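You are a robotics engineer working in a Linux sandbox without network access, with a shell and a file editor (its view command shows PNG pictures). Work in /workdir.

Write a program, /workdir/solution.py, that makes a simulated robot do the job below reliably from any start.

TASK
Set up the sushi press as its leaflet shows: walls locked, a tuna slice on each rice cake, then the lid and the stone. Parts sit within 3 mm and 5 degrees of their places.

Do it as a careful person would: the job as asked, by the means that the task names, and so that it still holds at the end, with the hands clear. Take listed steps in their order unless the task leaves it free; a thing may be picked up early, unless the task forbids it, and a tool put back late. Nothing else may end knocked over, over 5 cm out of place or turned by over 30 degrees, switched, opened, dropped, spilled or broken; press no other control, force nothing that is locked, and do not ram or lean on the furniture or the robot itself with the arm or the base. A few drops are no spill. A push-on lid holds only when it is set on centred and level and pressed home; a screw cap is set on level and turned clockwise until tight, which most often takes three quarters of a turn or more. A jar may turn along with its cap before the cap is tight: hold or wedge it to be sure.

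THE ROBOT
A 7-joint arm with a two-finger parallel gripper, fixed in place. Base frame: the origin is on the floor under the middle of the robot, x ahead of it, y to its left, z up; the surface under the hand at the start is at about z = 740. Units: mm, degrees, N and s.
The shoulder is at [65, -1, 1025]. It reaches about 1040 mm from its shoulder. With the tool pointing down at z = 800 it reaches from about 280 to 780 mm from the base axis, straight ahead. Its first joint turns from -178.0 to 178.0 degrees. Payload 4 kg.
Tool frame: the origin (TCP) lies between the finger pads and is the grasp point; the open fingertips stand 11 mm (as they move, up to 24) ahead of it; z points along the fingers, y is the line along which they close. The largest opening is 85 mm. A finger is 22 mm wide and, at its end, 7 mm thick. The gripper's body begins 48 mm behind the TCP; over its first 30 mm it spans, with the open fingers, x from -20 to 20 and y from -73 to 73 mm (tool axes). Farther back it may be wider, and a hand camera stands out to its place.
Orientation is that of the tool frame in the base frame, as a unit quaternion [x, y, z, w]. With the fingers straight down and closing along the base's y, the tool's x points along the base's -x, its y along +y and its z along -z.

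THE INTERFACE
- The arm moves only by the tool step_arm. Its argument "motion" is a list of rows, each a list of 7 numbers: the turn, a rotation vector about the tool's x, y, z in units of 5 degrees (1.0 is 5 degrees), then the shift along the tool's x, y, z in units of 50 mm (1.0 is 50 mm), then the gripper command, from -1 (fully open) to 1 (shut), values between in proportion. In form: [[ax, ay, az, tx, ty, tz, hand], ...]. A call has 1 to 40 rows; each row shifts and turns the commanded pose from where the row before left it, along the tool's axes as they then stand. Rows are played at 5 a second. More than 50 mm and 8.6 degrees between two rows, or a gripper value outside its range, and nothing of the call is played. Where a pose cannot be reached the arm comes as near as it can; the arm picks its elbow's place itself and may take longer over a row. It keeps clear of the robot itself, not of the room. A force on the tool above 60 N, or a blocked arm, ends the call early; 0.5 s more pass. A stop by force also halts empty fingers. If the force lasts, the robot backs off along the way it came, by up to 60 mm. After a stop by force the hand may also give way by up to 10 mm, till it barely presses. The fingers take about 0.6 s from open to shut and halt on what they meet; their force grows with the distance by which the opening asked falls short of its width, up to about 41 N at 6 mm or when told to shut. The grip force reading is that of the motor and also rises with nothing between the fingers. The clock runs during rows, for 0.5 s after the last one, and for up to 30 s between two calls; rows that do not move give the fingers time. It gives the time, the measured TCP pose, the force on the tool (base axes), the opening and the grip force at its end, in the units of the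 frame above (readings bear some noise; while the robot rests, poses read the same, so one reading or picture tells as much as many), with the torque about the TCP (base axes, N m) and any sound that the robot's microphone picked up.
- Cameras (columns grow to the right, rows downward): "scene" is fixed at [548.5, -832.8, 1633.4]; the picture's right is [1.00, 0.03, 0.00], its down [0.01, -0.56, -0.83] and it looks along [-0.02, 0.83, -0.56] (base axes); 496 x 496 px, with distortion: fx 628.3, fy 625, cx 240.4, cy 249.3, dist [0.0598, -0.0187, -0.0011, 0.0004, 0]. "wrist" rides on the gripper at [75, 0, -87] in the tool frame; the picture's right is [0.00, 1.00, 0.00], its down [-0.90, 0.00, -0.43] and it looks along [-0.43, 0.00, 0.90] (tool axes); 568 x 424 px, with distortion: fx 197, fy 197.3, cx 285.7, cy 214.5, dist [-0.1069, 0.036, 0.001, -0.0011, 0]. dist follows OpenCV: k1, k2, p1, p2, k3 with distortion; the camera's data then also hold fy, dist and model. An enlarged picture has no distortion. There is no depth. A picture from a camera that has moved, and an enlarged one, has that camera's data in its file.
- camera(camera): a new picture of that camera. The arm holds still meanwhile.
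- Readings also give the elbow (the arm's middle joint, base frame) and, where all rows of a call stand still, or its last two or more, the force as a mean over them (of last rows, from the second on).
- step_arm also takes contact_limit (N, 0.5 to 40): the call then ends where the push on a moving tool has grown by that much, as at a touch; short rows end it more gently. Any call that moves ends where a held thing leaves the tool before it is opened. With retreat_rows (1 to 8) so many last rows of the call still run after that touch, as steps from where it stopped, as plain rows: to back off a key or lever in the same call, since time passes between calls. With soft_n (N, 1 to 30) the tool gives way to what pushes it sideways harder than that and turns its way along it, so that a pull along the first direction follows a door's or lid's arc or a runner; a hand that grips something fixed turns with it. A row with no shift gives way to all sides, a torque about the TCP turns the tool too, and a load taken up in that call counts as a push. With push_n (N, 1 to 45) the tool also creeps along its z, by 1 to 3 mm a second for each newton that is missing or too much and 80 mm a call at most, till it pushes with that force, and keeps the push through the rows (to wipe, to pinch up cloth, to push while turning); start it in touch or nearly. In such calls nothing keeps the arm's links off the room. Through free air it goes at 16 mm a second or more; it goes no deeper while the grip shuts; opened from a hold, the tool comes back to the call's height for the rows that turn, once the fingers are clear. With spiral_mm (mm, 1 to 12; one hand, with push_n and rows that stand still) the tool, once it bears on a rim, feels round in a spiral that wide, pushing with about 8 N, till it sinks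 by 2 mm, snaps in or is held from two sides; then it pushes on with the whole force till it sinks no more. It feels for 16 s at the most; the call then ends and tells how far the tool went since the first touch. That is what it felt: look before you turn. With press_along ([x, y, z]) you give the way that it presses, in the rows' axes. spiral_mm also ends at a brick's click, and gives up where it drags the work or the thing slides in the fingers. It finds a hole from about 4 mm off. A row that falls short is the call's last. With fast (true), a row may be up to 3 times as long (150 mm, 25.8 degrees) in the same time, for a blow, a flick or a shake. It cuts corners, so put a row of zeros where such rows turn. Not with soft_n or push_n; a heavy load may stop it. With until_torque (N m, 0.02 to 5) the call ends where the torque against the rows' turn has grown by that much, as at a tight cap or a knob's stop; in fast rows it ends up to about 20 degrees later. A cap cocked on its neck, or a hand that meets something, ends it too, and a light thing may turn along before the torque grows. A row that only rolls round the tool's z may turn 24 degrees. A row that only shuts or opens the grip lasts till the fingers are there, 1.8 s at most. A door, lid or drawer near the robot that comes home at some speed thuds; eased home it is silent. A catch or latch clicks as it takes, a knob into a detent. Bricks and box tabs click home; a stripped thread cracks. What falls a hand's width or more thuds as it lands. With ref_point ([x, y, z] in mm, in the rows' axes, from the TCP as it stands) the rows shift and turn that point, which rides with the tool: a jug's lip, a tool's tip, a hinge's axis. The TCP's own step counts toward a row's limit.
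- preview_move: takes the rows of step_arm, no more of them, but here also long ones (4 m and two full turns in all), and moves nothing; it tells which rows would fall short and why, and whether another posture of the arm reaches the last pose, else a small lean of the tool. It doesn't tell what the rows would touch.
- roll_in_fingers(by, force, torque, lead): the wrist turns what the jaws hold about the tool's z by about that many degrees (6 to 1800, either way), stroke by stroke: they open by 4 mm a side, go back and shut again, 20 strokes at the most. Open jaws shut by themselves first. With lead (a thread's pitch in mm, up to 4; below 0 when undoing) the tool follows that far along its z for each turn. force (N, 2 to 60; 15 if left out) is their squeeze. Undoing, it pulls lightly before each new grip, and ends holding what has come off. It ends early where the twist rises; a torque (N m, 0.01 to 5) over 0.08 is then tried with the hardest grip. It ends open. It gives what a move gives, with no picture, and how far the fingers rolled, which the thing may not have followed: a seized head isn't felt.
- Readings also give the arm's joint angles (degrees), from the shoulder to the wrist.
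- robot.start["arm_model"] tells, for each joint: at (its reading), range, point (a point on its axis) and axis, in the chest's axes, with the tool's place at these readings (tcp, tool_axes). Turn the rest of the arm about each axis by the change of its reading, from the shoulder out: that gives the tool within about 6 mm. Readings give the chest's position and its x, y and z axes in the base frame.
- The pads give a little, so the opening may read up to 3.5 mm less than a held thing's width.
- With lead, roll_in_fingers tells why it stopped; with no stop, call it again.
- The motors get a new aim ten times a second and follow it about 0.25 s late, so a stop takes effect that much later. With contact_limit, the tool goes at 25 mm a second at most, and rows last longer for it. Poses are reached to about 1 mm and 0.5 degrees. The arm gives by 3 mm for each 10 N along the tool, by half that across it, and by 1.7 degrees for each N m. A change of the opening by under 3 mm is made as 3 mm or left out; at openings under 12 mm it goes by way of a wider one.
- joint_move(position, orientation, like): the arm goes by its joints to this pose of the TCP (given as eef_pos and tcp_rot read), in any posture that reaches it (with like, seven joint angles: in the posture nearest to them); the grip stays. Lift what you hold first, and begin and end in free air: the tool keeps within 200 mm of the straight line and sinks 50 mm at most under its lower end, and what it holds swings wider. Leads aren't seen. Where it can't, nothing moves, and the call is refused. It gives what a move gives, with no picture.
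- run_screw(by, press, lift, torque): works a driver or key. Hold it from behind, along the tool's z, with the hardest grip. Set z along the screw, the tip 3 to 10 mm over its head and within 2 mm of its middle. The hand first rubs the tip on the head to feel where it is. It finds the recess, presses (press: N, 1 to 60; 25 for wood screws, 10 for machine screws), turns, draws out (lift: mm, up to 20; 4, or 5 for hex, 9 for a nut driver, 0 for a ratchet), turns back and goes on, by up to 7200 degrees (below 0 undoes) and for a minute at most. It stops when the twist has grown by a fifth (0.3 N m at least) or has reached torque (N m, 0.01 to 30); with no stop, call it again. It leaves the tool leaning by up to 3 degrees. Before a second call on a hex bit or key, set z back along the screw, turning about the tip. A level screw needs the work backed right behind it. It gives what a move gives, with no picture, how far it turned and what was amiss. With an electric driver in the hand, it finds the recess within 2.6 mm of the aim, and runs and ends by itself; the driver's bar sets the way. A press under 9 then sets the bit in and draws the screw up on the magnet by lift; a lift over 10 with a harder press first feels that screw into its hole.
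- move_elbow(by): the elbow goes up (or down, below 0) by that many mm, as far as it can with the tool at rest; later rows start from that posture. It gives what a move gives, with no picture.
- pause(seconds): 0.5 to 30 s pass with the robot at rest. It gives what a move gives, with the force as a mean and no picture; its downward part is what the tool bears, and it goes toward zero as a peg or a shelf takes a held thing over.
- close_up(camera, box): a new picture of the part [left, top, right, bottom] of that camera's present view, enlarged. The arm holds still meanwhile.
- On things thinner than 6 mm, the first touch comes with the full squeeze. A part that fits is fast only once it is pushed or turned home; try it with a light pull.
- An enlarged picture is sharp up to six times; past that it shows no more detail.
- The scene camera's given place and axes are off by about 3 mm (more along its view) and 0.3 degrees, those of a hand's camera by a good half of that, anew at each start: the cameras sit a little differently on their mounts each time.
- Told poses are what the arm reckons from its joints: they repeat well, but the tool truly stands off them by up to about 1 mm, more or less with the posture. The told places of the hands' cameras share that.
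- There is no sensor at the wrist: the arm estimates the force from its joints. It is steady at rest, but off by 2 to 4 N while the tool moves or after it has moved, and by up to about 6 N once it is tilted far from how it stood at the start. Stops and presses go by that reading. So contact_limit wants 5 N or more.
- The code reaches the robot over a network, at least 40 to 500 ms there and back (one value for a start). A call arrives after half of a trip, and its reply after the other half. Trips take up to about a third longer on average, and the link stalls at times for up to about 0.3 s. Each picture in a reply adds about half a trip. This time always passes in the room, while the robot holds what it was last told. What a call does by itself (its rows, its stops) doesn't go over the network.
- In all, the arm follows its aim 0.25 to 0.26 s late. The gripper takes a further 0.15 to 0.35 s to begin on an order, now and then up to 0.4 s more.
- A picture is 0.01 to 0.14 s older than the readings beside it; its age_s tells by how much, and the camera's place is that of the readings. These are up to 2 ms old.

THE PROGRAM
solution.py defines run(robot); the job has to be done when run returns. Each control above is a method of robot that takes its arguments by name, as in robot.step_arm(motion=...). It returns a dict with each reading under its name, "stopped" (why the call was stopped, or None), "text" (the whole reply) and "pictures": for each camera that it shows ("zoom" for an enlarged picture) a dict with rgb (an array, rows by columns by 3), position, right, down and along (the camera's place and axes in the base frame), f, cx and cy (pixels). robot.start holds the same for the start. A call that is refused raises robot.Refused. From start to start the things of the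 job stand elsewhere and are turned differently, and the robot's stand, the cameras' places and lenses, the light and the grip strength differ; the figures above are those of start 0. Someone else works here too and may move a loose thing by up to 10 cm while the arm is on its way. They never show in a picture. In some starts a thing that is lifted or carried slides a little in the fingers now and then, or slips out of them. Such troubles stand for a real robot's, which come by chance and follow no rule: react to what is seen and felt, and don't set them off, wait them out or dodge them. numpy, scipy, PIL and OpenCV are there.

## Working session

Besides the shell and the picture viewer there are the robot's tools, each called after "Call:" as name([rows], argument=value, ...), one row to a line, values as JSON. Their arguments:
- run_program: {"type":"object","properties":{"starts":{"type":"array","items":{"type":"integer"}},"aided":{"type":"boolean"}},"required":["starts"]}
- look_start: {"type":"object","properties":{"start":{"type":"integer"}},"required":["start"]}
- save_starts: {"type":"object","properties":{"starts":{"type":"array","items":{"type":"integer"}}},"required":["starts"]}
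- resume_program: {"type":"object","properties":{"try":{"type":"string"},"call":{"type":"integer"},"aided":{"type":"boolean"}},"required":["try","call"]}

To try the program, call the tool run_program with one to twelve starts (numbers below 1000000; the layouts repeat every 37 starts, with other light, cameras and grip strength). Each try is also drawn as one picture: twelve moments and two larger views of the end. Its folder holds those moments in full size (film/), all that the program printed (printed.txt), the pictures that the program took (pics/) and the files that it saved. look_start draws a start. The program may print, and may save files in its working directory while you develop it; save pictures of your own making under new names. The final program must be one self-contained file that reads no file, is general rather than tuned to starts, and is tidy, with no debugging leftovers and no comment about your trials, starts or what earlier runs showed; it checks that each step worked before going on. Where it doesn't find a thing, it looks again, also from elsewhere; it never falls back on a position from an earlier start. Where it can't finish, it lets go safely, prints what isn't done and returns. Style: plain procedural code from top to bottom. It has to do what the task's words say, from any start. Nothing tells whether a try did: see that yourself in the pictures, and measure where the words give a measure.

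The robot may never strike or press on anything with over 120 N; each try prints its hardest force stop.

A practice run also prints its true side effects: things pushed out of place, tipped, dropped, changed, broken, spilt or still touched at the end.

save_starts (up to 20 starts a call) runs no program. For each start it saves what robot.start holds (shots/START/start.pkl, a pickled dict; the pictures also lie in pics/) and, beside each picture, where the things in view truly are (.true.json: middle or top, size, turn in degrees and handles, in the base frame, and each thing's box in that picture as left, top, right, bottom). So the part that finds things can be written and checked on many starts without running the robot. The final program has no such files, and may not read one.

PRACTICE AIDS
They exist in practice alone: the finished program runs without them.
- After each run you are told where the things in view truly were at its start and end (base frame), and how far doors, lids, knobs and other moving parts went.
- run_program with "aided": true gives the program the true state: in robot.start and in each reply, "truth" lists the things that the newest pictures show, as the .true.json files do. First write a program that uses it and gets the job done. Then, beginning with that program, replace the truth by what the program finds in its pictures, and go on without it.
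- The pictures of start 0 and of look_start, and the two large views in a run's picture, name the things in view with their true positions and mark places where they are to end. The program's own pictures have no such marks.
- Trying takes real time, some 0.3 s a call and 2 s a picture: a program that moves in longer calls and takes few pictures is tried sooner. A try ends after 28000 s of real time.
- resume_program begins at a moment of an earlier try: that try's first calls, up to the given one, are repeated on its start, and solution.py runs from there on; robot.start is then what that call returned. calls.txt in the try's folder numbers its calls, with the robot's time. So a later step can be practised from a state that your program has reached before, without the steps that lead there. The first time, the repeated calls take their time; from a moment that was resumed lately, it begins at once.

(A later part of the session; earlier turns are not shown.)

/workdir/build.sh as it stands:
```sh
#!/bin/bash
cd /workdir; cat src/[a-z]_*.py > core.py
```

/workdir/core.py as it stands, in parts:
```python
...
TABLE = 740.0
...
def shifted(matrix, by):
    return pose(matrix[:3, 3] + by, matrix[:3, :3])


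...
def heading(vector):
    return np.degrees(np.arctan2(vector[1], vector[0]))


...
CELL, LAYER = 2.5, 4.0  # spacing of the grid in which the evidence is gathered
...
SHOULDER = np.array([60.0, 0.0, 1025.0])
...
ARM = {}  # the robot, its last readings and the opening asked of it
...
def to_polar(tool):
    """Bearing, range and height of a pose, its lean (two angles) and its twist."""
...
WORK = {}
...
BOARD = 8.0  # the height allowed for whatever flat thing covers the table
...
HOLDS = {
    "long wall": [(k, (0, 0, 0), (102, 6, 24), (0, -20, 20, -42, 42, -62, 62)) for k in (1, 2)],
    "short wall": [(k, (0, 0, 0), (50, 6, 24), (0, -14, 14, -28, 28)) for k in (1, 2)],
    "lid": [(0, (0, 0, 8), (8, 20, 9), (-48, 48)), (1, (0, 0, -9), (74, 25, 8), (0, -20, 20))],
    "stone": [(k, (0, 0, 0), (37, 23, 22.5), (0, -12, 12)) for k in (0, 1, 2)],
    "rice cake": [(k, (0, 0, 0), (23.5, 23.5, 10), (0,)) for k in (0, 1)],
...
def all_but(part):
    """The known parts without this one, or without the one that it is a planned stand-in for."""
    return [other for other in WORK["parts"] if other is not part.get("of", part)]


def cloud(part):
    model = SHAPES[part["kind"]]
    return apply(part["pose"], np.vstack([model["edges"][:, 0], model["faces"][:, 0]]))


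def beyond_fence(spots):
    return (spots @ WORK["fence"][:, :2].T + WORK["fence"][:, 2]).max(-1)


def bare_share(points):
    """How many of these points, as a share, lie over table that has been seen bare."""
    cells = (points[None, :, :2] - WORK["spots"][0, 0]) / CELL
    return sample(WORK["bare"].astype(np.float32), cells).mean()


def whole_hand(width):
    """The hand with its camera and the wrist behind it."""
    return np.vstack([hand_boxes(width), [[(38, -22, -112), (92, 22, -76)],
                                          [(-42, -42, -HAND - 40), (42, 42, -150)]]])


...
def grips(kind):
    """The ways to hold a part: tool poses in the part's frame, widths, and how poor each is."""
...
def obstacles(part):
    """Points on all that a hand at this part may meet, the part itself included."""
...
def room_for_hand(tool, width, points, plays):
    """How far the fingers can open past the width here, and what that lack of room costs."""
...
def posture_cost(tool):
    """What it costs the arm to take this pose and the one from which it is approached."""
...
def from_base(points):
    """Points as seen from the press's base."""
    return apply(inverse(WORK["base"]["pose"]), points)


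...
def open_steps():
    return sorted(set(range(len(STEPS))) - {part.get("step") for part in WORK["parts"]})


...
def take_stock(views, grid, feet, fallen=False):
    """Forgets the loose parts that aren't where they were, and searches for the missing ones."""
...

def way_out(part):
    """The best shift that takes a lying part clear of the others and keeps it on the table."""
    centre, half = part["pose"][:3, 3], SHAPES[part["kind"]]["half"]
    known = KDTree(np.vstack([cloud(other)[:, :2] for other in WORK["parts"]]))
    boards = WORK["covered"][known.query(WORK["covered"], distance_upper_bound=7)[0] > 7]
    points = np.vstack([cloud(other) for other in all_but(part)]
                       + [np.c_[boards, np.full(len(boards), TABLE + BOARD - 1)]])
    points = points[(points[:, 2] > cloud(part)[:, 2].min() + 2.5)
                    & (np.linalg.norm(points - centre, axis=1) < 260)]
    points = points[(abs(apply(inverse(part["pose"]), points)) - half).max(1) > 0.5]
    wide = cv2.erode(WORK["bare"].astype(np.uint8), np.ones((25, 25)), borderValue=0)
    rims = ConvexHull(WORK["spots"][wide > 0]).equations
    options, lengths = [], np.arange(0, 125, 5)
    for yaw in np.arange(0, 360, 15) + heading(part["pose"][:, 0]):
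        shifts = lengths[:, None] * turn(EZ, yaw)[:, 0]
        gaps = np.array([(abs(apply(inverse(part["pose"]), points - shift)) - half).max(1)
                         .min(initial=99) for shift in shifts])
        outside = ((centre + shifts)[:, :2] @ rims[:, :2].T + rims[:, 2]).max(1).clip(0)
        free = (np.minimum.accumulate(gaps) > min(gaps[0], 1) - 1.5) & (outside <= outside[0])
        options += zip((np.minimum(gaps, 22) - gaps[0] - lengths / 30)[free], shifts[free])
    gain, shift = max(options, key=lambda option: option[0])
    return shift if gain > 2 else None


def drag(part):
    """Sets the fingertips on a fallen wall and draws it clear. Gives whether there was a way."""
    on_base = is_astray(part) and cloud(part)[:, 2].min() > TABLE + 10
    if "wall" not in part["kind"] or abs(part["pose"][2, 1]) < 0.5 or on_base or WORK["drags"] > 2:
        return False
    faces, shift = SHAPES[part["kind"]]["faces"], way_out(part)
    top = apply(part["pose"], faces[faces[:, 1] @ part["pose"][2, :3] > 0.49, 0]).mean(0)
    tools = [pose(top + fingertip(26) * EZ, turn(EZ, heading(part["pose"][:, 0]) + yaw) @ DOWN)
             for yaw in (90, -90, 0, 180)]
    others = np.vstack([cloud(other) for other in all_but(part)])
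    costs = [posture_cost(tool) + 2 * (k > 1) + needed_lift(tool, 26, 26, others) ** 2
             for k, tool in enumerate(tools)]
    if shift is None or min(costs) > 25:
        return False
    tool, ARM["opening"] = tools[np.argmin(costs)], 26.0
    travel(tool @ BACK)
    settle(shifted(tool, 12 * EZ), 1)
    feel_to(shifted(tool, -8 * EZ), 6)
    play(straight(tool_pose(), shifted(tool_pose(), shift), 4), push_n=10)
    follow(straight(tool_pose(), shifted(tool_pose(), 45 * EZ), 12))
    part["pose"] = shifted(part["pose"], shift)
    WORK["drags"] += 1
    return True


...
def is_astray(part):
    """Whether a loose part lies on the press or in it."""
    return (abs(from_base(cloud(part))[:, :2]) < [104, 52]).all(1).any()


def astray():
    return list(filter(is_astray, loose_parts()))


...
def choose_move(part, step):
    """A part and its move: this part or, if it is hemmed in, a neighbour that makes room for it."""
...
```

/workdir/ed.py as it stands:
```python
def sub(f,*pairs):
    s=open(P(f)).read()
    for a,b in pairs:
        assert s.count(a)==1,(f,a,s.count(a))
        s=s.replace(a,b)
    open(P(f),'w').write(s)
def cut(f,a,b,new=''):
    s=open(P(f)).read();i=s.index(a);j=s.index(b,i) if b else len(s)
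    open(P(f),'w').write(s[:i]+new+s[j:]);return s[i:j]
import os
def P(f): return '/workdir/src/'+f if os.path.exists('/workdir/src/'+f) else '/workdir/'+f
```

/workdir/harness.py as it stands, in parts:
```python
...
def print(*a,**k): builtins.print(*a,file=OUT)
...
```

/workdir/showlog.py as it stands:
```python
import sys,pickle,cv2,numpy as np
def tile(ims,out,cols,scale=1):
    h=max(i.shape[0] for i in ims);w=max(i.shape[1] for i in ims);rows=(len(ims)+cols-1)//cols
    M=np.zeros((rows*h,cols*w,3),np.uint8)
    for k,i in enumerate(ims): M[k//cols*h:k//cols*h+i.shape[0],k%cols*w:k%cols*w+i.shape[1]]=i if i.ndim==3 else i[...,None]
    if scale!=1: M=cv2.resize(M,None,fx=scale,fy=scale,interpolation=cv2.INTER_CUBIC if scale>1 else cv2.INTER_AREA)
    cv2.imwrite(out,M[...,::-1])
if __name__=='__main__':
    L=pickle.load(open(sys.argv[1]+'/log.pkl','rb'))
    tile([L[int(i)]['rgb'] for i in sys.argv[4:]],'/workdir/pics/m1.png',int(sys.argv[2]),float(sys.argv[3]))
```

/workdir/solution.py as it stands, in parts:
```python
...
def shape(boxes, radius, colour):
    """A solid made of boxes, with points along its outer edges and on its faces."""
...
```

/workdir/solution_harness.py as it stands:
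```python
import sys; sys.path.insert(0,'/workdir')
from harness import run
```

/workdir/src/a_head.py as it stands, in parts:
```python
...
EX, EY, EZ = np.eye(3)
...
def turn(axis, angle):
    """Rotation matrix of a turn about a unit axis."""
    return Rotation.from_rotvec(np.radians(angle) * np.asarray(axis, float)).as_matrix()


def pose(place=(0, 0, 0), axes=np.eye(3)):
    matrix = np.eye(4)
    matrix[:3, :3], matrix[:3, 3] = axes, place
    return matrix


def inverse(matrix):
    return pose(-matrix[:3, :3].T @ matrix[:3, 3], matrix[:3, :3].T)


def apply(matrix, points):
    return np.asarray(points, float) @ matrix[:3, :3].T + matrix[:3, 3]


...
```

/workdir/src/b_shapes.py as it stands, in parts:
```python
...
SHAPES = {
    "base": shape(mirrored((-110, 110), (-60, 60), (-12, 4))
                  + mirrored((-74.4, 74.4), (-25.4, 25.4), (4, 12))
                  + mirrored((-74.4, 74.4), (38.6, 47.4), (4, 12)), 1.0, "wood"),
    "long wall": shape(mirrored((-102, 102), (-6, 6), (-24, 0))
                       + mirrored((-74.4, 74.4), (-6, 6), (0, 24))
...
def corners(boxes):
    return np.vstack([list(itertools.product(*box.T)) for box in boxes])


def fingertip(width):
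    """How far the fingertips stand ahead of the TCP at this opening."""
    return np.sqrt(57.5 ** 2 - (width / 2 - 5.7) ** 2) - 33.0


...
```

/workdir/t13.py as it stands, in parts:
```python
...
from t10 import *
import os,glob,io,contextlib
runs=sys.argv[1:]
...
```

View /workdir/runs/043_start154/film.png

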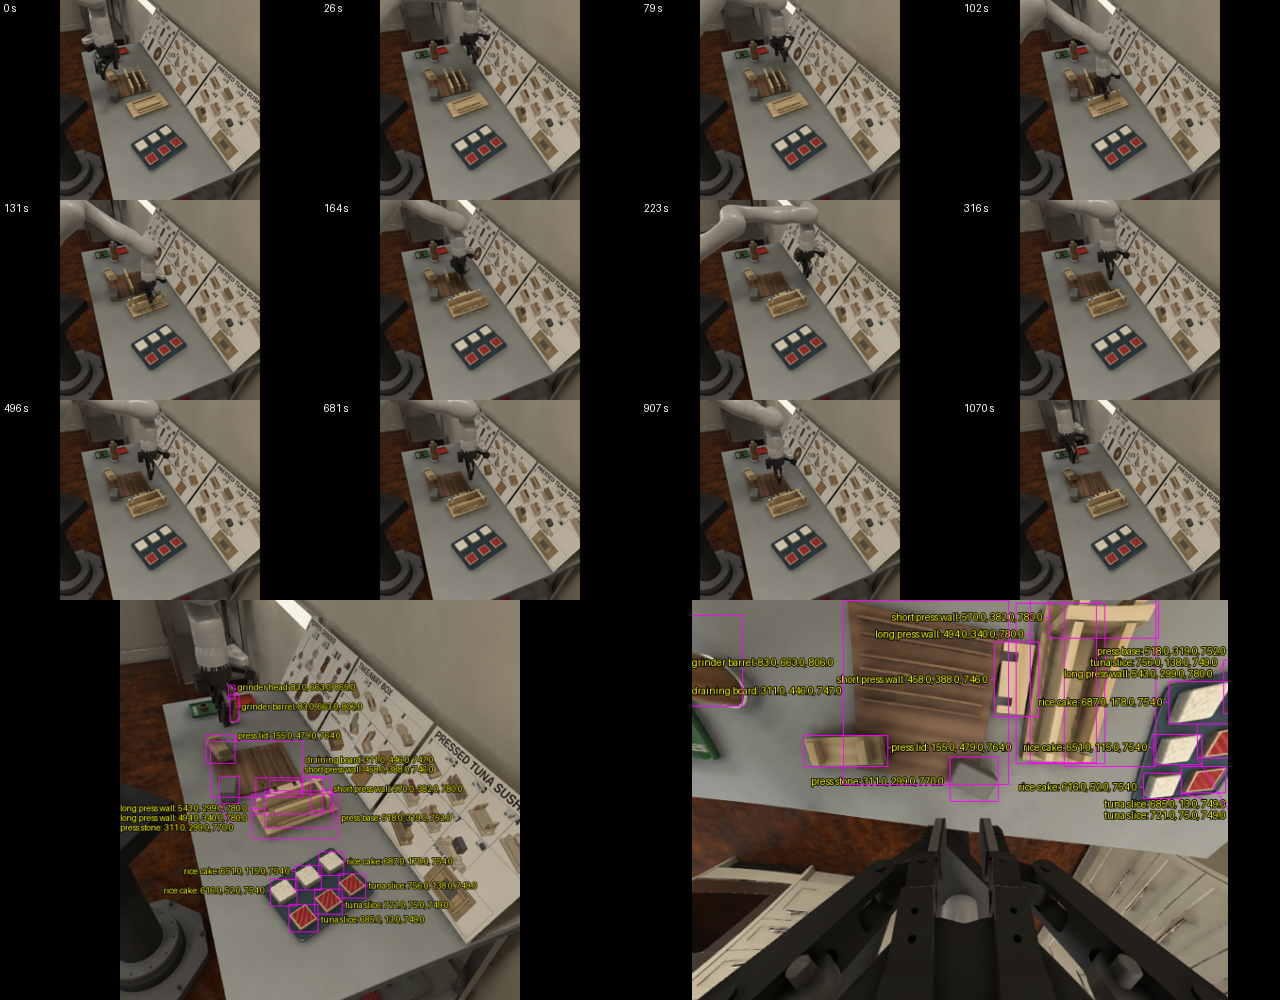

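```bash
cd /workdir && grep -n "left the tool" runs/043_start154/calls.txt | cut -c1-200; sed -n 128,175p runs/043_start154/calls.txt | cut -c1-130
```

```text
128 150.8 s step_arm
129 151.6 s step_arm
130 152.4 s step_arm
131 154.8 s step_arm
132 156.1 s step_arm
133 157.3 s step_arm
134 157.4 s preview_move
135 161.1 s step_arm
136 162.2 s pause
137 163.3 s pause
138 164.4 s pause
139 165.6 s pause
140 166.7 s pause
141 167.8 s pause
142 169.0 s step_arm
143 170.4 s step_arm
144 170.5 s preview_move
145 172.3 s step_arm
146 172.5 s close_up
147 172.6 s preview_move
148 174.4 s step_arm
149 174.5 s close_up
150 174.7 s preview_move
151 176.9 s step_arm
152 177.0 s close_up
153 177.2 s preview_move
154 179.9 s step_arm
155 180.0 s close_up
156 183.8 s preview_move
157 187.0 s step_arm
158 187.1 s close_up
159 187.2 s preview_move
160 189.2 s step_arm
161 189.3 s close_up
162 189.8 s preview_move
163 192.9 s step_arm
164 193.1 s close_up
165 193.9 s step_arm
166 194.8 s step_arm
167 195.6 s step_arm
168 196.4 s step_arm
169 198.9 s step_arm
170 200.2 s step_arm
171 202.1 s step_arm
172 202.2 s preview_move
173 209.5 s step_arm
174 209.6 s close_up
175 210.6 s step_arm
```

```bash
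cd /workdir && python - <<'E'
import cv2,numpy as np,glob
d='runs/043_start154/pics/'
fs=sorted(glob.glob(d+'*_zoom.png'));i=[k for k,f in enumerate(fs) if '146_' in f or '145_' in f or '147_' in f];print([f[-12:] for f in fs[i[0]:i[0]+14]])
ims=[cv2.imread(f) for f in [fs[i[0]+k] for k in (1,2,4,5,7,8,10,11)]]
ims=[cv2.resize(m,(400,int(400*m.shape[0]/m.shape[1]))) for m in ims];H=max(m.shape[0] for m in ims)
ims=[np.pad(m,((0,H-m.shape[0]),(0,0),(0,0))) for m in ims]
cv2.imwrite('/tmp/a.png',np.vstack([np.hstack(ims[:4]),np.hstack(ims[4:])]))
E
cp solution_harness.py solution.py
```

```text
['145_zoom.png', '167_zoom.png', '171_zoom.png', '174_zoom.png', '177_zoom.png', '181_zoom.png', '184_zoom.png', '187_zoom.png', '199_zoom.png', '207_zoom.png', '211_zoom.png', '214_zoom.png', '217_zoom.png', '220_zoom.png']
```

View /tmp/a.png

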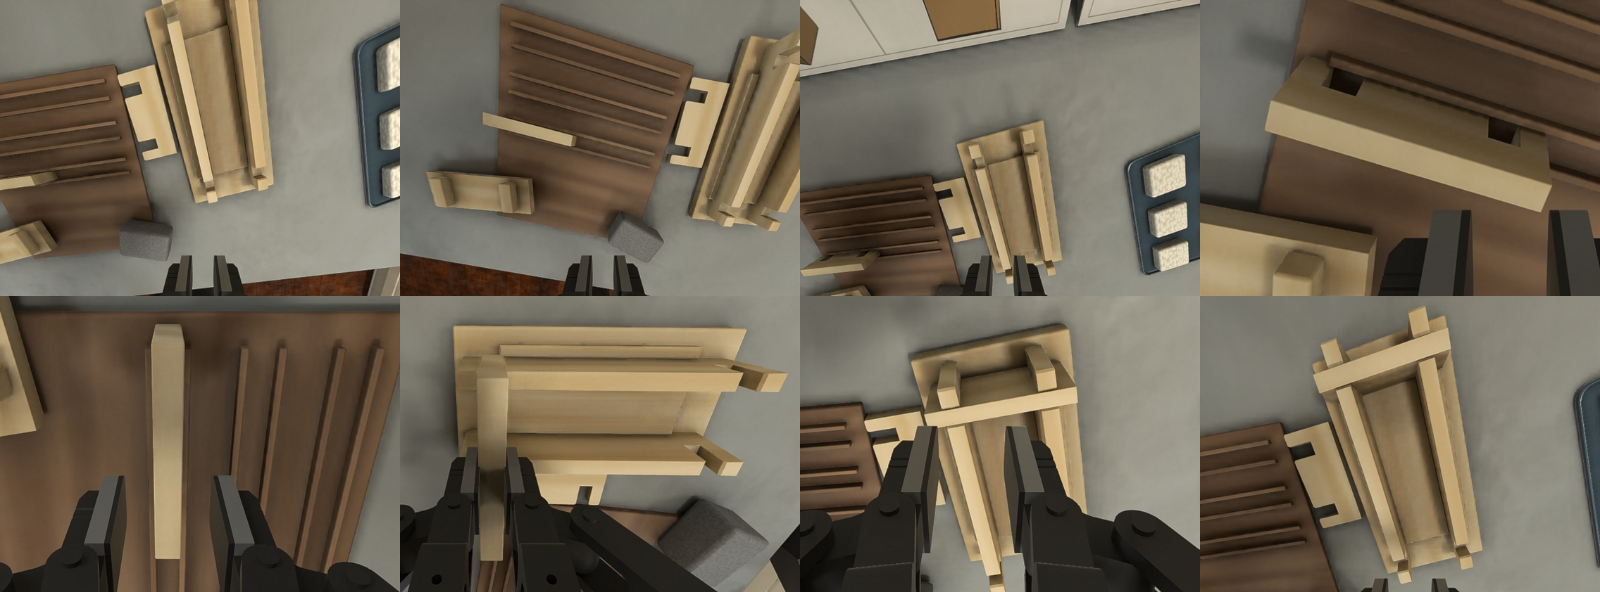

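Call:
run_program(starts=[154])

```text
start 154: the program ran to its end; ended at 526 s after 479 calls; force stops 0; side effects: none; picture: runs/044_start154/film.png
truly, at the start (base frame, mm): press base middle [518.0, 319.0, 752.0], turned -129.0 degrees; long press wall middle [383.0, 515.0, 772.0], turned -46.0 degrees; short press wall middle [277.0, 496.0, 772.0], turned -46.0 degrees; long press wall middle [351.0, 484.0, 772.0], turned -46.0 degrees; short press wall middle [360.0, 410.0, 772.0], turned -46.0 degrees; rice cake middle [616.0, 52.0, 754.0], turned -30.0 degrees; tuna slice middle [685.0, 13.0, 749.0], turned -30.0 degrees; rice cake middle [651.0, 115.0, 754.0], turned -30.0 degrees; tuna slice middle [721.0, 75.0, 749.0], turned -30.0 degrees; rice cake middle [687.0, 178.0, 754.0], turned -30.0 degrees; tuna slice middle [756.0, 138.0, 749.0], turned -30.0 degrees; press lid middle [155.0, 479.0, 764.0], turned 144.0 degrees; press stone middle [311.0, 299.0, 770.0], turned -63.0 degrees; draining board middle [311.0, 446.0, 747.0], turned -46.0 degrees; sushi plate middle [686.0, 95.0, 744.0], turned -30.0 degrees
truly, at the end (base frame, mm): press base middle [518.0, 319.0, 752.0], turned -129.0 degrees; long press wall middle [543.0, 298.0, 780.0], turned -129.0 degrees; short press wall middle [467.0, 255.0, 780.0], turned 141.0 degrees; long press wall middle [493.0, 338.0, 780.0], turned -129.0 degrees; short press wall middle [570.0, 381.0, 780.0], turned 141.0 degrees; press lid middle [518.0, 319.0, 812.0], turned 51.0 degrees; press stone middle [518.0, 319.0, 833.0], turned -129.0 degrees; draining board middle [312.0, 446.0, 747.0], turned -46.0 degrees; sushi plate middle [686.0, 95.0, 744.0], turned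 -30.0 degrees
```

```bash
cd /workdir && ls runs/044_start154/plan*.pkl | head -5; cat > t27.py <<'E'
from tools import *
import glob,matplotlib
E
cat > t27.py <<'E'
from tools import *
import glob
f=sorted(glob.glob('runs/044_start154/plan*.pkl'))[3]
W,p,g=pickle.load(open(f,'rb'));C.WORK.update(W)
print(p['kind'],[q.get('step') for q in W['parts']])
p['pose']=pose((458,388,746),turn(EZ,-130)@turn(EX,-90))
if from_base(apply(p['pose'],[0,0,20]))[1]**2>from_base(p['pose'][:3,3])[1]**2: p['pose']=p['pose']@pose(axes=turn(EX,180))
print(from_base(p['pose'][:3,3]),is_astray(p))
print('way_out',way_out(p))
im=np.dstack([W['bare'].astype(np.uint8)*160]*3);im=cv2.resize(im,None,fx=4,fy=4,interpolation=0)
for q in W['parts']:
    for x in cloud(q): cv2.circle(im,tuple(((x[:2]-W['spots'][0,0])/CELL*4+2).astype(int)),1,(0,255,255) if q is p else (0,0,255),-1)
c=((p['pose'][:2,3]-W['spots'][0,0])/CELL*4).astype(int)
cv2.imwrite('/tmp/a.png',im[max(0,c[1]-450):c[1]+450,max(0,c[0]-450):c[0]+450][::-1])
E
python t27.py
```

```text
runs/044_start154/plan022.pkl
runs/044_start154/plan031.pkl
runs/044_start154/plan038.pkl
runs/044_start154/plan045.pkl
runs/044_start154/plan052.pkl
short wall [None, None, None, None, 1, None, 2, None, None, 0, None, None, None]
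[16.27 90.43 -6.21] False
way_out None
```

View /tmp/a.png

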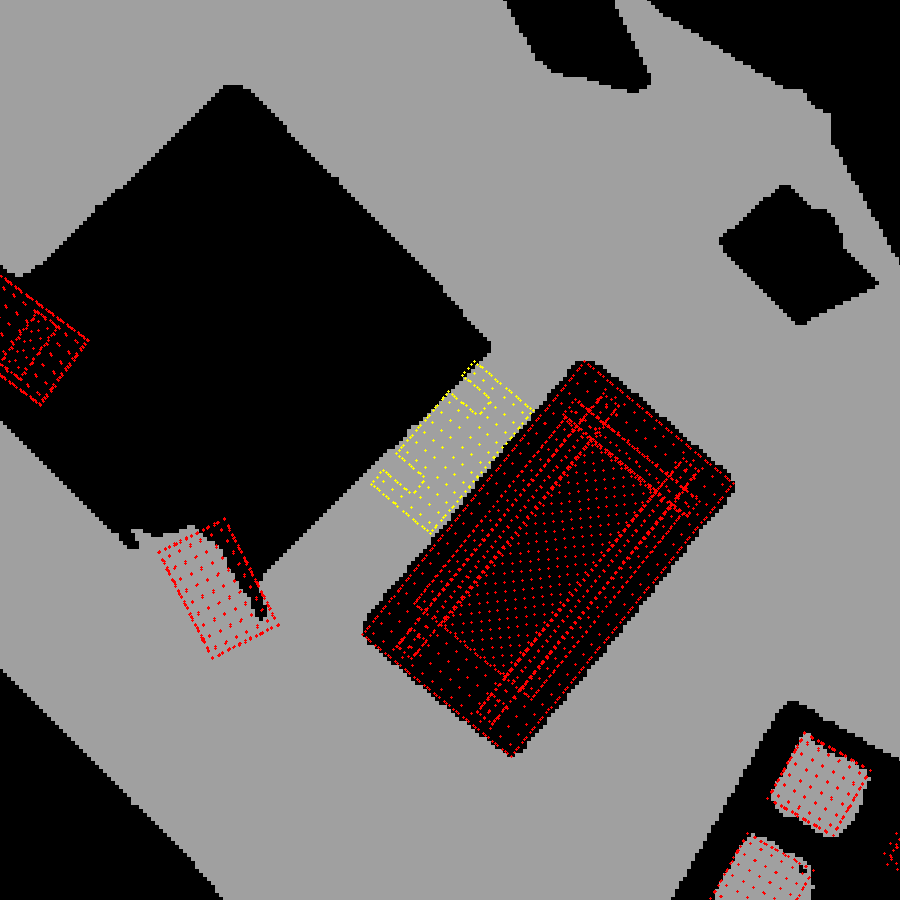

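```bash
cd /workdir && cat > t28.py <<'E'
"""Monte Carlo: a wall flat on the table near the press; does choose_move get anywhere?"""
from tools import *
import glob,copy,time
seed=int(sys.argv[1]);N=int(sys.argv[2])
dirs=sorted(glob.glob('runs/04[0-24]_*/'))
C.inspect=lambda p:True
C.travel=C.settle=C.follow=lambda *a,**k:None
C.feel_to=lambda *a:0;C.play=lambda *a,**k:None;C.tool_pose=lambda *a:np.eye(4);C.ARM.update(opening=26)
only=[int(a) for a in sys.argv[3:]]
for n in only or range(seed,seed+N):
    rng=np.random.default_rng(n)
    while True:
        fs=sorted(glob.glob(rng.choice(dirs)+'plan*.pkl'));W,p,g=pickle.load(open(fs[rng.integers(6)],'rb'))
        if 'wall' not in p['kind'] or not g or 'step' in p or W['held']: continue
        C.WORK.clear();C.WORK.update(W);C.WORK.update(mishaps=[],drags=0);step=open_steps()[0]
        if astray(): continue
        a,b=p['pose'][:3,3],W['base']['pose'][:3,3];ok=False
        others=np.vstack([cloud(o) for o in all_but(p)])
        for _ in range(3000):
            c=a+(b-a)*rng.uniform(0,1.3)+rng.normal(0,60,3);c[2]=746
            p['pose']=pose(c,turn(EZ,rng.uniform(0,360))@turn(EX,90))
            if bare_share(cloud(p))<.97: continue
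            gap=(abs(apply(inverse(p['pose']),others))-SHAPES[p['kind']]['half']).max(1).min()
            if 0.5<gap<8 and np.linalg.norm(c-(a+b)/2)<130: ok=True;break
        if ok: break
    log=[];t=time.time();res='FAIL'
    for k in range(9):
        try:
            q,m=choose_move(p,step)
            if q is p: log.append('take lack %.1f cost %.0f'%(m['lack'],m['cost']));res='ok' if m['lack']<3 else 'tight';break
            log.append('move '+q['kind']+(' placed' if 'step' in q else '')+(' tight' if m['lack']>3 else ''));q.pop('step',None);q['pose']=m['goal']
            if m['in_press']: q['step']=step;step=open_steps()[0]
        except Setback as e:
            log.append('drag' if 'drawn' in str(e) else 'none');C.WORK['mishaps'].append(np.eye(4))
    print(n,res,p['kind'],step,log,'%.0fs'%(time.time()-t),flush=True)
E
export OMP_NUM_THREADS=1 OPENBLAS_NUM_THREADS=1; (timeout 560 python t28.py 0 60 > /tmp/m0.txt &  timeout 560 python t28.py 60 60 > /tmp/m1.txt; wait); cat /tmp/m0.txt /tmp/m1.txt > /tmp/old.txt; awk '{print $2}' /tmp/old.txt | sort | uniq -c; grep -v " ok " /tmp/old.txt | cut -c1-150
```

```text
      6 FAIL
    112 ok
      2 tight
11 tight long wall 1 ['move short wall', 'move long wall', 'move stone', 'take lack 10.4 cost 48'] 11s
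21 FAIL short wall 2 ['drag', 'none', 'none', 'none', 'none', 'none', 'none', 'none', 'none'] 13s
39 FAIL short wall 3 ['move stone', 'none', 'none', 'none', 'none', 'none', 'none', 'none', 'none'] 16s
99 FAIL short wall 3 ['move stone', 'none', 'none', 'none', 'none', 'none', 'none', 'none', 'none'] 16s
104 tight long wall 1 ['take lack 10.5 cost 50'] 2s
107 FAIL short wall 3 ['none', 'none', 'none', 'none', 'none', 'none', 'none', 'none', 'none'] 20s
111 FAIL long wall 0 ['drag', 'move stone', 'none', 'none', 'none', 'none', 'none', 'none', 'none'] 32s
113 FAIL short wall 3 ['drag', 'move stone', 'none', 'none', 'none', 'none', 'none', 'none', 'none'] 19s
```

```bash
cd /workdir && python - <<'E'
from ed import *
cut('g_work.py','def way_out(part):','def drag(part):','''def gaps_round(kind, place, points):
    """The least gap between a wall and these points: all round, and beside its freest hold."""
    local = apply(inverse(place), points)
    gaps = (abs(local) - SHAPES[kind]["half"]).max(1)
    return gaps.min(initial=22), max(gaps[abs(local[:, 0] - offset) < 25].min(initial=22)
                                     for offset in HOLDS[kind][0][3])


def way_out(part):
    """The best shift that gives the fingers room at a lying wall and keeps it on the table."""
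    kind, place = part["kind"], part["pose"]
    known = KDTree(np.vstack([cloud(other)[:, :2] for other in WORK["parts"]]))
    boards = WORK["covered"][known.query(WORK["covered"], distance_upper_bound=7)[0] > 7]
    points = np.vstack([cloud(other) for other in all_but(part)]
                       + [np.c_[boards, np.full(len(boards), TABLE + BOARD - 1)]])
    points = points[(points[:, 2] > cloud(part)[:, 2].min() + 2.5)
                    & (np.linalg.norm(points - place[:3, 3], axis=1) < 300)]
    points = points[(abs(apply(inverse(place), points)) - SHAPES[kind]["half"]).max(1) > 0.5]
    wide = cv2.erode(WORK["bare"].astype(np.uint8), np.ones((25, 25)), borderValue=0)
    rims = ConvexHull(WORK["spots"][wide > 0]).equations
    rims[:, 2] -= max((rims @ [*place[:2, 3], 1]).max(), 0)
    before, options = gaps_round(kind, place, points), [(4, None)]
    least = min(before[0], 1) - 1.5 - min(len(WORK["mishaps"]), 5)  # it may brush past things
    for yaw in np.arange(0, 360, 5) + heading(place[:, 0]):
        for shift in np.arange(5, 165, 5)[:, None] * turn(EZ, yaw)[:, 0]:
            there = shifted(place, shift)
            gaps = gaps_round(kind, there, points)
            if gaps[0] < least or (rims @ [*there[:2, 3], 1]).max() > 0:
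                break
            options.append((sum(gaps) - sum(before) - np.linalg.norm(shift) / 15, shift))
    return max(options, key=lambda option: option[0])[1]


''')
sub('g_work.py',('WORK["drags"] > 2','WORK["drags"] > 3'))
E
./build.sh; awk 'length>100' core.py; export OMP_NUM_THREADS=1 OPENBLAS_NUM_THREADS=1; python t27.py; (timeout 560 python t28.py 0 60 > /tmp/m0.txt &  timeout 560 python t28.py 60 60 > /tmp/m1.txt; wait); cat /tmp/m0.txt /tmp/m1.txt > /tmp/new.txt; awk '{print $2}' /tmp/new.txt | sort | uniq -c; grep -v " ok " /tmp/new.txt | cut -c1-150; grep -c drag /tmp/old.txt /tmp/new.txt; grep -c "drag.*drag" /tmp/old.txt /tmp/new.txt; grep -c "move" /tmp/old.txt /tmp/new.txt
```

```text
short wall [None, None, None, None, 1, None, 2, None, None, 0, None, None, None]
[16.27 90.43 -6.21] False
way_out None
      1 FAIL
    116 ok
      3 tight
21 FAIL short wall 2 ['drag', 'none', 'none', 'none', 'none', 'none', 'none', 'none', 'none'] 26s
39 tight short wall 3 ['move stone', 'none', 'none', 'none', 'none', 'none', 'drag', 'take lack 10.1 cost 49'] 18s
100 tight short wall 2 ['drag', 'take lack 6.4 cost 39'] 4s
104 tight long wall 1 ['take lack 10.5 cost 50'] 3s
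/tmp/old.txt:23
/tmp/new.txt:27
/tmp/old.txt:1
/tmp/new.txt:1
/tmp/old.txt:7
/tmp/new.txt:4
```

```bash
cd /workdir && cat >> t27.py <<'E'
gr=C.gaps_round;LOGS=[]
def spy(k,pl,pts): r=gr(k,pl,pts);LOGS.append((pl[:3,3]-p['pose'][:3,3],r));return r
C.gaps_round=spy
for m in (0,1,2,3):
    C.WORK['mishaps']=[np.eye(4)]*m;LOGS.clear();print(m,way_out(p))
    print('  before',LOGS[0][1]);best={}
    for s,r in LOGS[1:]: best[round(heading(s))]=(round(np.linalg.norm(s)),np.round(r,1))
    print('  ',{k:v for k,v in best.items() if v[0]>25})
print(from_base(apply(p['pose'],[[50,0,-24],[-50,0,-24],[50,0,24],[-50,0,24]])))
E
python t27.py
```

```text
short wall [None, None, None, None, 1, None, 2, None, None, 0, None, None, None]
[16.27 90.43 -6.21] False
way_out None
0 None
  before (np.float64(5.6496182146524205), np.float64(6.515150598603057))
   {-130: (105, array([-3.2,  7.8])), -125: (90, array([-0.7, -0. ])), -120: (40, array([-0.6,  0.2])), -115: (30, array([-1.6, -0.8])), -145: (35, array([-1.6,  0.3])), -140: (50, array([-1.2,  2.5])), -135: (100, array([-2.6,  5.5]))}
1 None
  before (np.float64(5.6496182146524205), np.float64(6.515150598603057))
   {-130: (105, array([-3.2,  7.8])), -125: (105, array([-1.8, -1.1])), -120: (50, array([-2.1, -1.4])), -115: (30, array([-1.6, -0.8])), 35: (30, array([-2.4, -1.7])), 40: (40, array([-1.7, -1. ])), -150: (30, array([-2.8, -0.9])), -145: (35, array([-1.6,  0.3])), -140: (55, array([-2.1,  1.6])), -135: (100, array([-2.6,  5.5]))}
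2 None
  before (np.float64(5.6496182146524205), np.float64(6.515150598603057))
   {-130: (105, array([-3.2,  7.8])), -125: (115, array([-2.6, -1.9])), -120: (55, array([-3. , -2.2])), -115: (35, array([-2.7, -2.1])), -110: (30, array([-4.1, -3.4])), 35: (35, array([-3.7, -3. ])), 40: (45, array([-2.7, -2. ])), 45: (90, array([-2.8, -2.6])), -150: (30, array([-2.8, -0.9])), -145: (40, array([-2.9, -0.4])), -140: (60, array([-2.9,  1.4])), -135: (100, array([-2.6,  5.5]))}
3 [102.85 122.57   0.  ]
  before (np.float64(5.6496182146524205), np.float64(6.515150598603057))
   {-130: (115, array([-3.6,  7.7])), -125: (130, array([-3.6,  1.8])), -120: (60, array([-3.8, -3.1])), -115: (40, array([-3.9, -3.2])), -110: (30, array([-4.1, -3.4])), 30: (30, array([-4.7, -4.2])), 35: (35, array([-3.7, -3. ])), 40: (50, array([-3.6, -2.8])), 45: (100, array([-3.6, 22. ])), 50: (160, array([15.7, 22. ])), -155: (30, array([-5., -4.])), -150: (35, array([-4.5, -2.7])), -145: (45, array([-4.2, -1.1])), -140: (70, array([-4.1,  0.2])), -135: (120, array([-3.6,  3.2]))}
[[-33.39 115.14  -6.21]
 [ 66.6  113.71  -6.21]
 [-34.07  67.15  -6.21]
 [ 65.92  65.72  -6.2 ]]
```

```bash
cd /workdir && cat >> t28.py <<'E'
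    if only:
        im=np.dstack([W['bare'].astype(np.uint8)*160]*3);im=cv2.resize(im,None,fx=3,fy=3,interpolation=0)
        for q in W['parts']+[dict(p,pose=P0)]:
            for x in cloud(q): cv2.circle(im,tuple(((x[:2]-W['spots'][0,0])/CELL*3+1).astype(int)),1,(0,255,255) if q is p else (0,255,0) if q['pose'] is P0 else (0,0,255),-1)
        c=((p['pose'][:2,3]-W['spots'][0,0])/CELL*3).astype(int)+300;im=np.pad(im,((300,300),(300,300),(0,0)))
        IM.append(im[c[1]-280:c[1]+280,c[0]-280:c[0]+280][::-1]);cv2.imwrite('/tmp/a.png',np.hstack(IM));print(to_polar(p['pose'])[:3],p['pose'][:3,3])
E
sed -i 's/^only=/IM=[];only=/; s/    log=\[\];t=/    P0=p["pose"];log=[];t=/' t28.py; export OMP_NUM_THREADS=1 OPENBLAS_NUM_THREADS=1; python t28.py 0 0 21 39 104
```

```text
21 FAIL short wall 2 ['drag', 'none', 'none', 'none', 'none', 'none', 'none', 'none', 'none'] 25s
[ 39.49 727.9  746.  ] [621.73 462.93 746.  ]
39 tight short wall 3 ['move stone', 'none', 'none', 'none', 'none', 'none', 'drag', 'take lack 10.1 cost 49'] 14s
[ 38.6  331.91 746.  ] [319.39 207.07 746.  ]
104 tight long wall 1 ['take lack 10.5 cost 50'] 3s
[ 45.75 695.32 746.  ] [545.22 498.02 746.  ]
```

View /tmp/a.png

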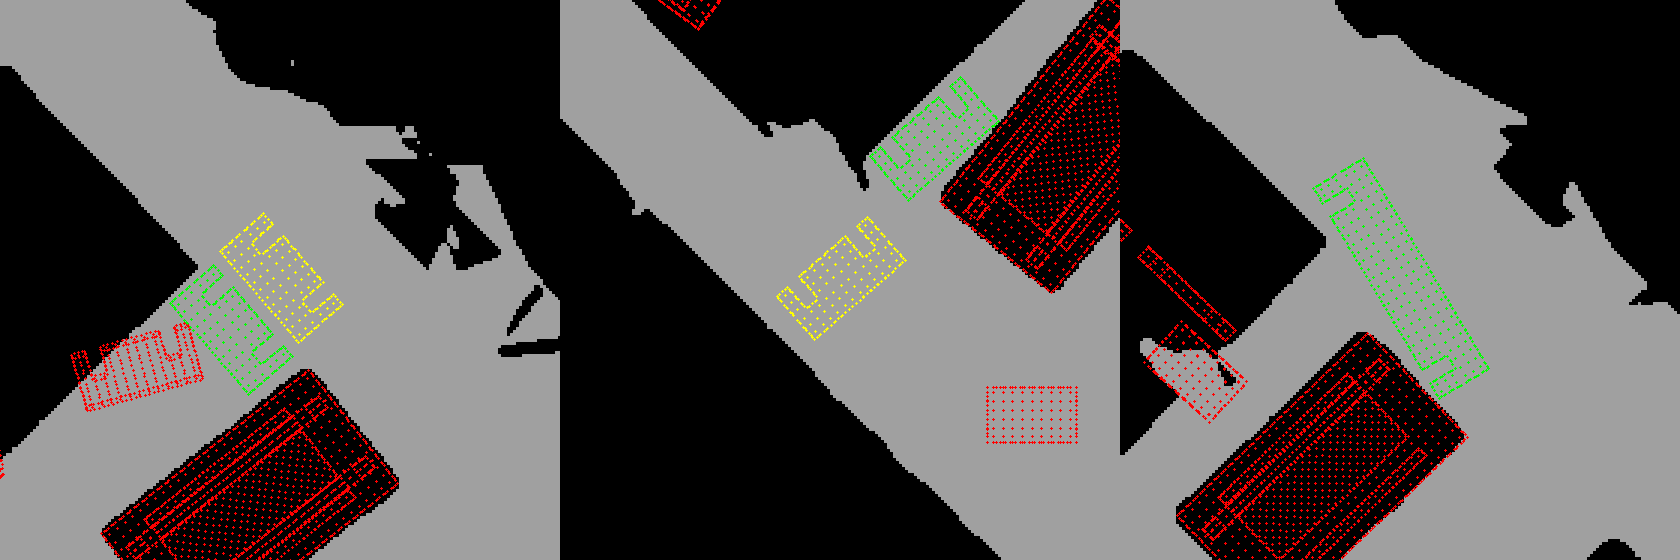

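```bash
cd /workdir && cat > /tmp/dbg.py <<'E'
import sys;sys.argv=['x','0','0',sys.argv[1]];sys.path.insert(0,'/workdir')
exec(open('/workdir/t28.py').read().replace('range(9)','range(int(os.environ["K"]))').replace('import glob','import os,glob'))
C.WORK['mishaps']=[]
fr,wd,co=grips(p['kind']);st=p['pose']@fr;here=obstacles(p)
tl=np.degrees(np.arccos(np.clip(-st[:,2,2],-1,1)));low=st[:,2,3]+fingertip(wd)*st[:,2,2]-11*abs(st[:,2,0])
for k in np.nonzero((tl<62)&(low>TABLE)&(wd>40))[0]:
    if round(tl[k]) in (0,45):
        h=apply(st[k],corners(whole_hand(66)))
        print(round(tl[k]),fr[k][:3,3].round(),to_polar(st[k]).round(),'posture %.1f'%posture_cost(st[k]),room_for_hand(st[k],wd[k],here,(18,12,8,5)),'fence %.0f'%(70 + 0.5 * (h[:, 2] - TABLE) - beyond_fence(h[:, :2])).min())
E
export OMP_NUM_THREADS=1; K=1 python /tmp/dbg.py 21 | cut -c1-160 | head -40
```

```text
21 FAIL short wall 2 ['drag'] 4s
[ 39.49 727.9  746.  ] [621.73 462.93 746.  ]
45 [18. 18.  0.] [ 38. 729. 764.  45.   2. -87.] posture inf (np.int64(53), inf) fence -17
45 [18. 18.  0.] [ 38. 729. 764.  45.   2.  93.] posture inf (np.int64(53), inf) fence -17
45 [20. 20.  0.] [ 38. 729. 766.  45.   2. -87.] posture inf (np.int64(53), inf) fence -16
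45 [20. 20.  0.] [ 38. 729. 766.  45.   2.  93.] posture inf (np.int64(53), inf) fence -16
45 [ 4. 18.  0.] [ 39. 728. 764.  45.   1. -88.] posture inf (np.int64(53), inf) fence -19
45 [ 4. 18.  0.] [ 39. 728. 764.  45.   1.  92.] posture inf (np.int64(53), inf) fence -19
45 [ 6. 20.  0.] [ 39. 728. 766.  45.   1. -88.] posture inf (np.int64(53), inf) fence -18
45 [ 6. 20.  0.] [ 39. 728. 766.  45.   1.  92.] posture inf (np.int64(53), inf) fence -18
45 [-10.  18.   0.] [ 40. 728. 764.  45.   0. -89.] posture inf (np.int64(53), inf) fence -21
45 [-10.  18.   0.] [ 40. 728. 764.  45.   0.  91.] posture inf (np.int64(53), inf) fence -21
45 [-8. 20.  0.] [ 40. 728. 766.  45.   1. -89.] posture inf (np.int64(53), inf) fence -20
45 [-8. 20.  0.] [ 40. 728. 766.  45.   1.  91.] posture inf (np.int64(53), inf) fence -20
0 [ 0. 17.  0.] [ 39. 728. 763.   0.   0. -89.] posture 0.2 (np.int64(53), inf) fence -17
0 [ 0. 17.  0.] [ 39. 728. 763.   0.   0.  91.] posture 0.3 (np.int64(53), inf) fence -17
0 [ 0. 19.  0.] [ 39. 728. 765.   0.   0. -89.] posture 0.2 (np.int64(53), inf) fence -16
0 [ 0. 19.  0.] [ 39. 728. 765.   0.   0.  91.] posture 0.3 (np.int64(53), inf) fence -16
0 [ 0. 20.  0.] [ 39. 728. 766.   0.   0. -89.] posture 0.2 (np.int64(53), inf) fence -15
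0 [ 0. 20.  0.] [ 39. 728. 766.   0.   0.  91.] posture 0.3 (np.int64(53), inf) fence -15
0 [-14.  17.   0.] [ 41. 728. 763.   0.   0. -90.] posture 0.2 (np.int64(53), inf) fence -19
0 [-14.  17.   0.] [ 41. 728. 763.   0.   0.  90.] posture 0.2 (np.int64(53), inf) fence -19
0 [-14.  19.   0.] [ 41. 728. 765.   0.   0. -90.] posture 0.2 (np.int64(53), inf) fence -18
0 [-14.  19.   0.] [ 41. 728. 765.   0.   0.  90.] posture 0.2 (np.int64(53), inf) fence -18
0 [-14.  20.   0.] [ 41. 728. 766.   0.   0. -90.] posture 0.2 (np.int64(53), inf) fence -17
0 [-14.  20.   0.] [ 41. 728. 766.   0.   0.  90.] posture 0.2 (np.int64(53), inf) fence -17
0 [14. 17.  0.] [ 38. 728. 763.   0.   0. -88.] posture 0.2 (np.int64(53), inf) fence -15
0 [14. 17.  0.] [ 38. 728. 763.   0.   0.  92.] posture 0.3 (np.int64(53), inf) fence -15
0 [14. 19.  0.] [ 38. 728. 765.   0.   0. -88.] posture 0.2 (np.int64(53), inf) fence -14
0 [14. 19.  0.] [ 38. 728. 765.   0.   0.  92.] posture 0.3 (np.int64(53), inf) fence -14
0 [14. 20.  0.] [ 38. 728. 766.   0.   0. -88.] posture 0.2 (np.int64(53), inf) fence -14
0 [14. 20.  0.] [ 38. 728. 766.   0.   0.  92.] posture 0.3 (np.int64(53), inf) fence -14
0 [-28.  17.   0.] [ 42. 728. 763.   0.   0. -91.] posture 0.2 (np.int64(53), inf) fence -21
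0 [-28.  17.   0.] [ 42. 728. 763.   0.   0.  89.] posture 0.2 (np.int64(53), inf) fence -21
0 [-28.  19.   0.] [ 42. 728. 765.   0.   0. -91.] posture 0.2 (np.int64(53), inf) fence -20
0 [-28.  19.   0.] [ 42. 728. 765.   0.   0.  89.] posture 0.2 (np.int64(53), inf) fence -20
0 [-28.  20.   0.] [ 42. 728. 766.   0.   0. -91.] posture 0.2 (np.int64(53), inf) fence -19
0 [-28.  20.   0.] [ 42. 728. 766.   0.   0.  89.] posture 0.2 (np.int64(53), inf) fence -19
0 [28. 17.  0.] [ 37. 729. 763.   0.   0. -86.] posture 0.2 (np.int64(53), inf) fence -13
0 [28. 17.  0.] [ 37. 729. 763.   0.   0.  94.] posture 0.3 (np.int64(53), inf) fence -13
```

```bash
cd /workdir && python - <<'E'
from ed import *
cut('g_work.py','def gaps_round(kind, place, points):','def way_out(part):','''def freedom(kind, place, points):
    """A wall's least gap to these points, and how well it lies for a grip: free and in reach."""
    local = apply(inverse(place), points)
    gaps = (abs(local) - SHAPES[kind]["half"]).max(1)
    beside = max(gaps[abs(local[:, 0] - at) < 25].min(initial=22) for at in HOLDS[kind][0][3])
    strain = max(abs(np.linalg.norm(place[:2, 3] - SHOULDER[:2]) - 520) - 130, 0) / 4
    return gaps.min(initial=22), gaps.min(initial=22) + beside - strain


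''')
cut('g_work.py','    before, options = gaps_round','def drag(part):','''    (gap, before), options = freedom(kind, place, points), [(4, None)]
    least = min(gap, 1) - 2 - min(len(WORK["mishaps"]), 5)  # it may brush past things
    for yaw in np.arange(0, 360, 5) + heading(place[:, 0]):
        for shift in np.arange(5, 165, 5)[:, None] * turn(EZ, yaw)[:, 0]:
            there = shifted(place, shift)
            gap, after = freedom(kind, there, points)
            if gap < least or (rims @ [*there[:2, 3], 1]).max() > 0.1:
                break
            options.append((after - before - np.linalg.norm(shift) / 15, shift))
    return max(options, key=lambda option: option[0])[1]


''')
sub('t28.py',("        try:\n            q,m","        take_stock([],None,None)\n        try:\n            q,m"))
s=open('t27.py').read().replace('gaps_round','freedom');open('t27.py','w').write(s)
E
./build.sh; awk 'length>100' core.py; export OMP_NUM_THREADS=1 OPENBLAS_NUM_THREADS=1; python t27.py | grep -v "^  "; (timeout 560 python t28.py 0 150 > /tmp/m0.txt &  timeout 560 python t28.py 150 150 > /tmp/m1.txt; wait); cat /tmp/m0.txt /tmp/m1.txt > /tmp/new.txt; awk '{print $2}' /tmp/new.txt | sort | uniq -c; grep -v " ok " /tmp/new.txt | cut -c1-150; grep -c drag /tmp/new.txt; grep -c "drag.*drag" /tmp/new.txt; grep -c "move"  /tmp/new.txt
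```

```text
short wall [None, None, None, None, 1, None, 2, None, None, 0, None, None, None]
[16.27 90.43 -6.21] False
way_out None
0 None
1 None
2 None
3 None
[[-33.39 115.14  -6.21]
 [ 66.6  113.71  -6.21]
 [-34.07  67.15  -6.21]
 [ 65.92  65.72  -6.2 ]]
    299 ok
      1 tight
130 tight long wall 1 ['drag', 'take lack 9.4 cost 49'] 7s
57
1
10
```

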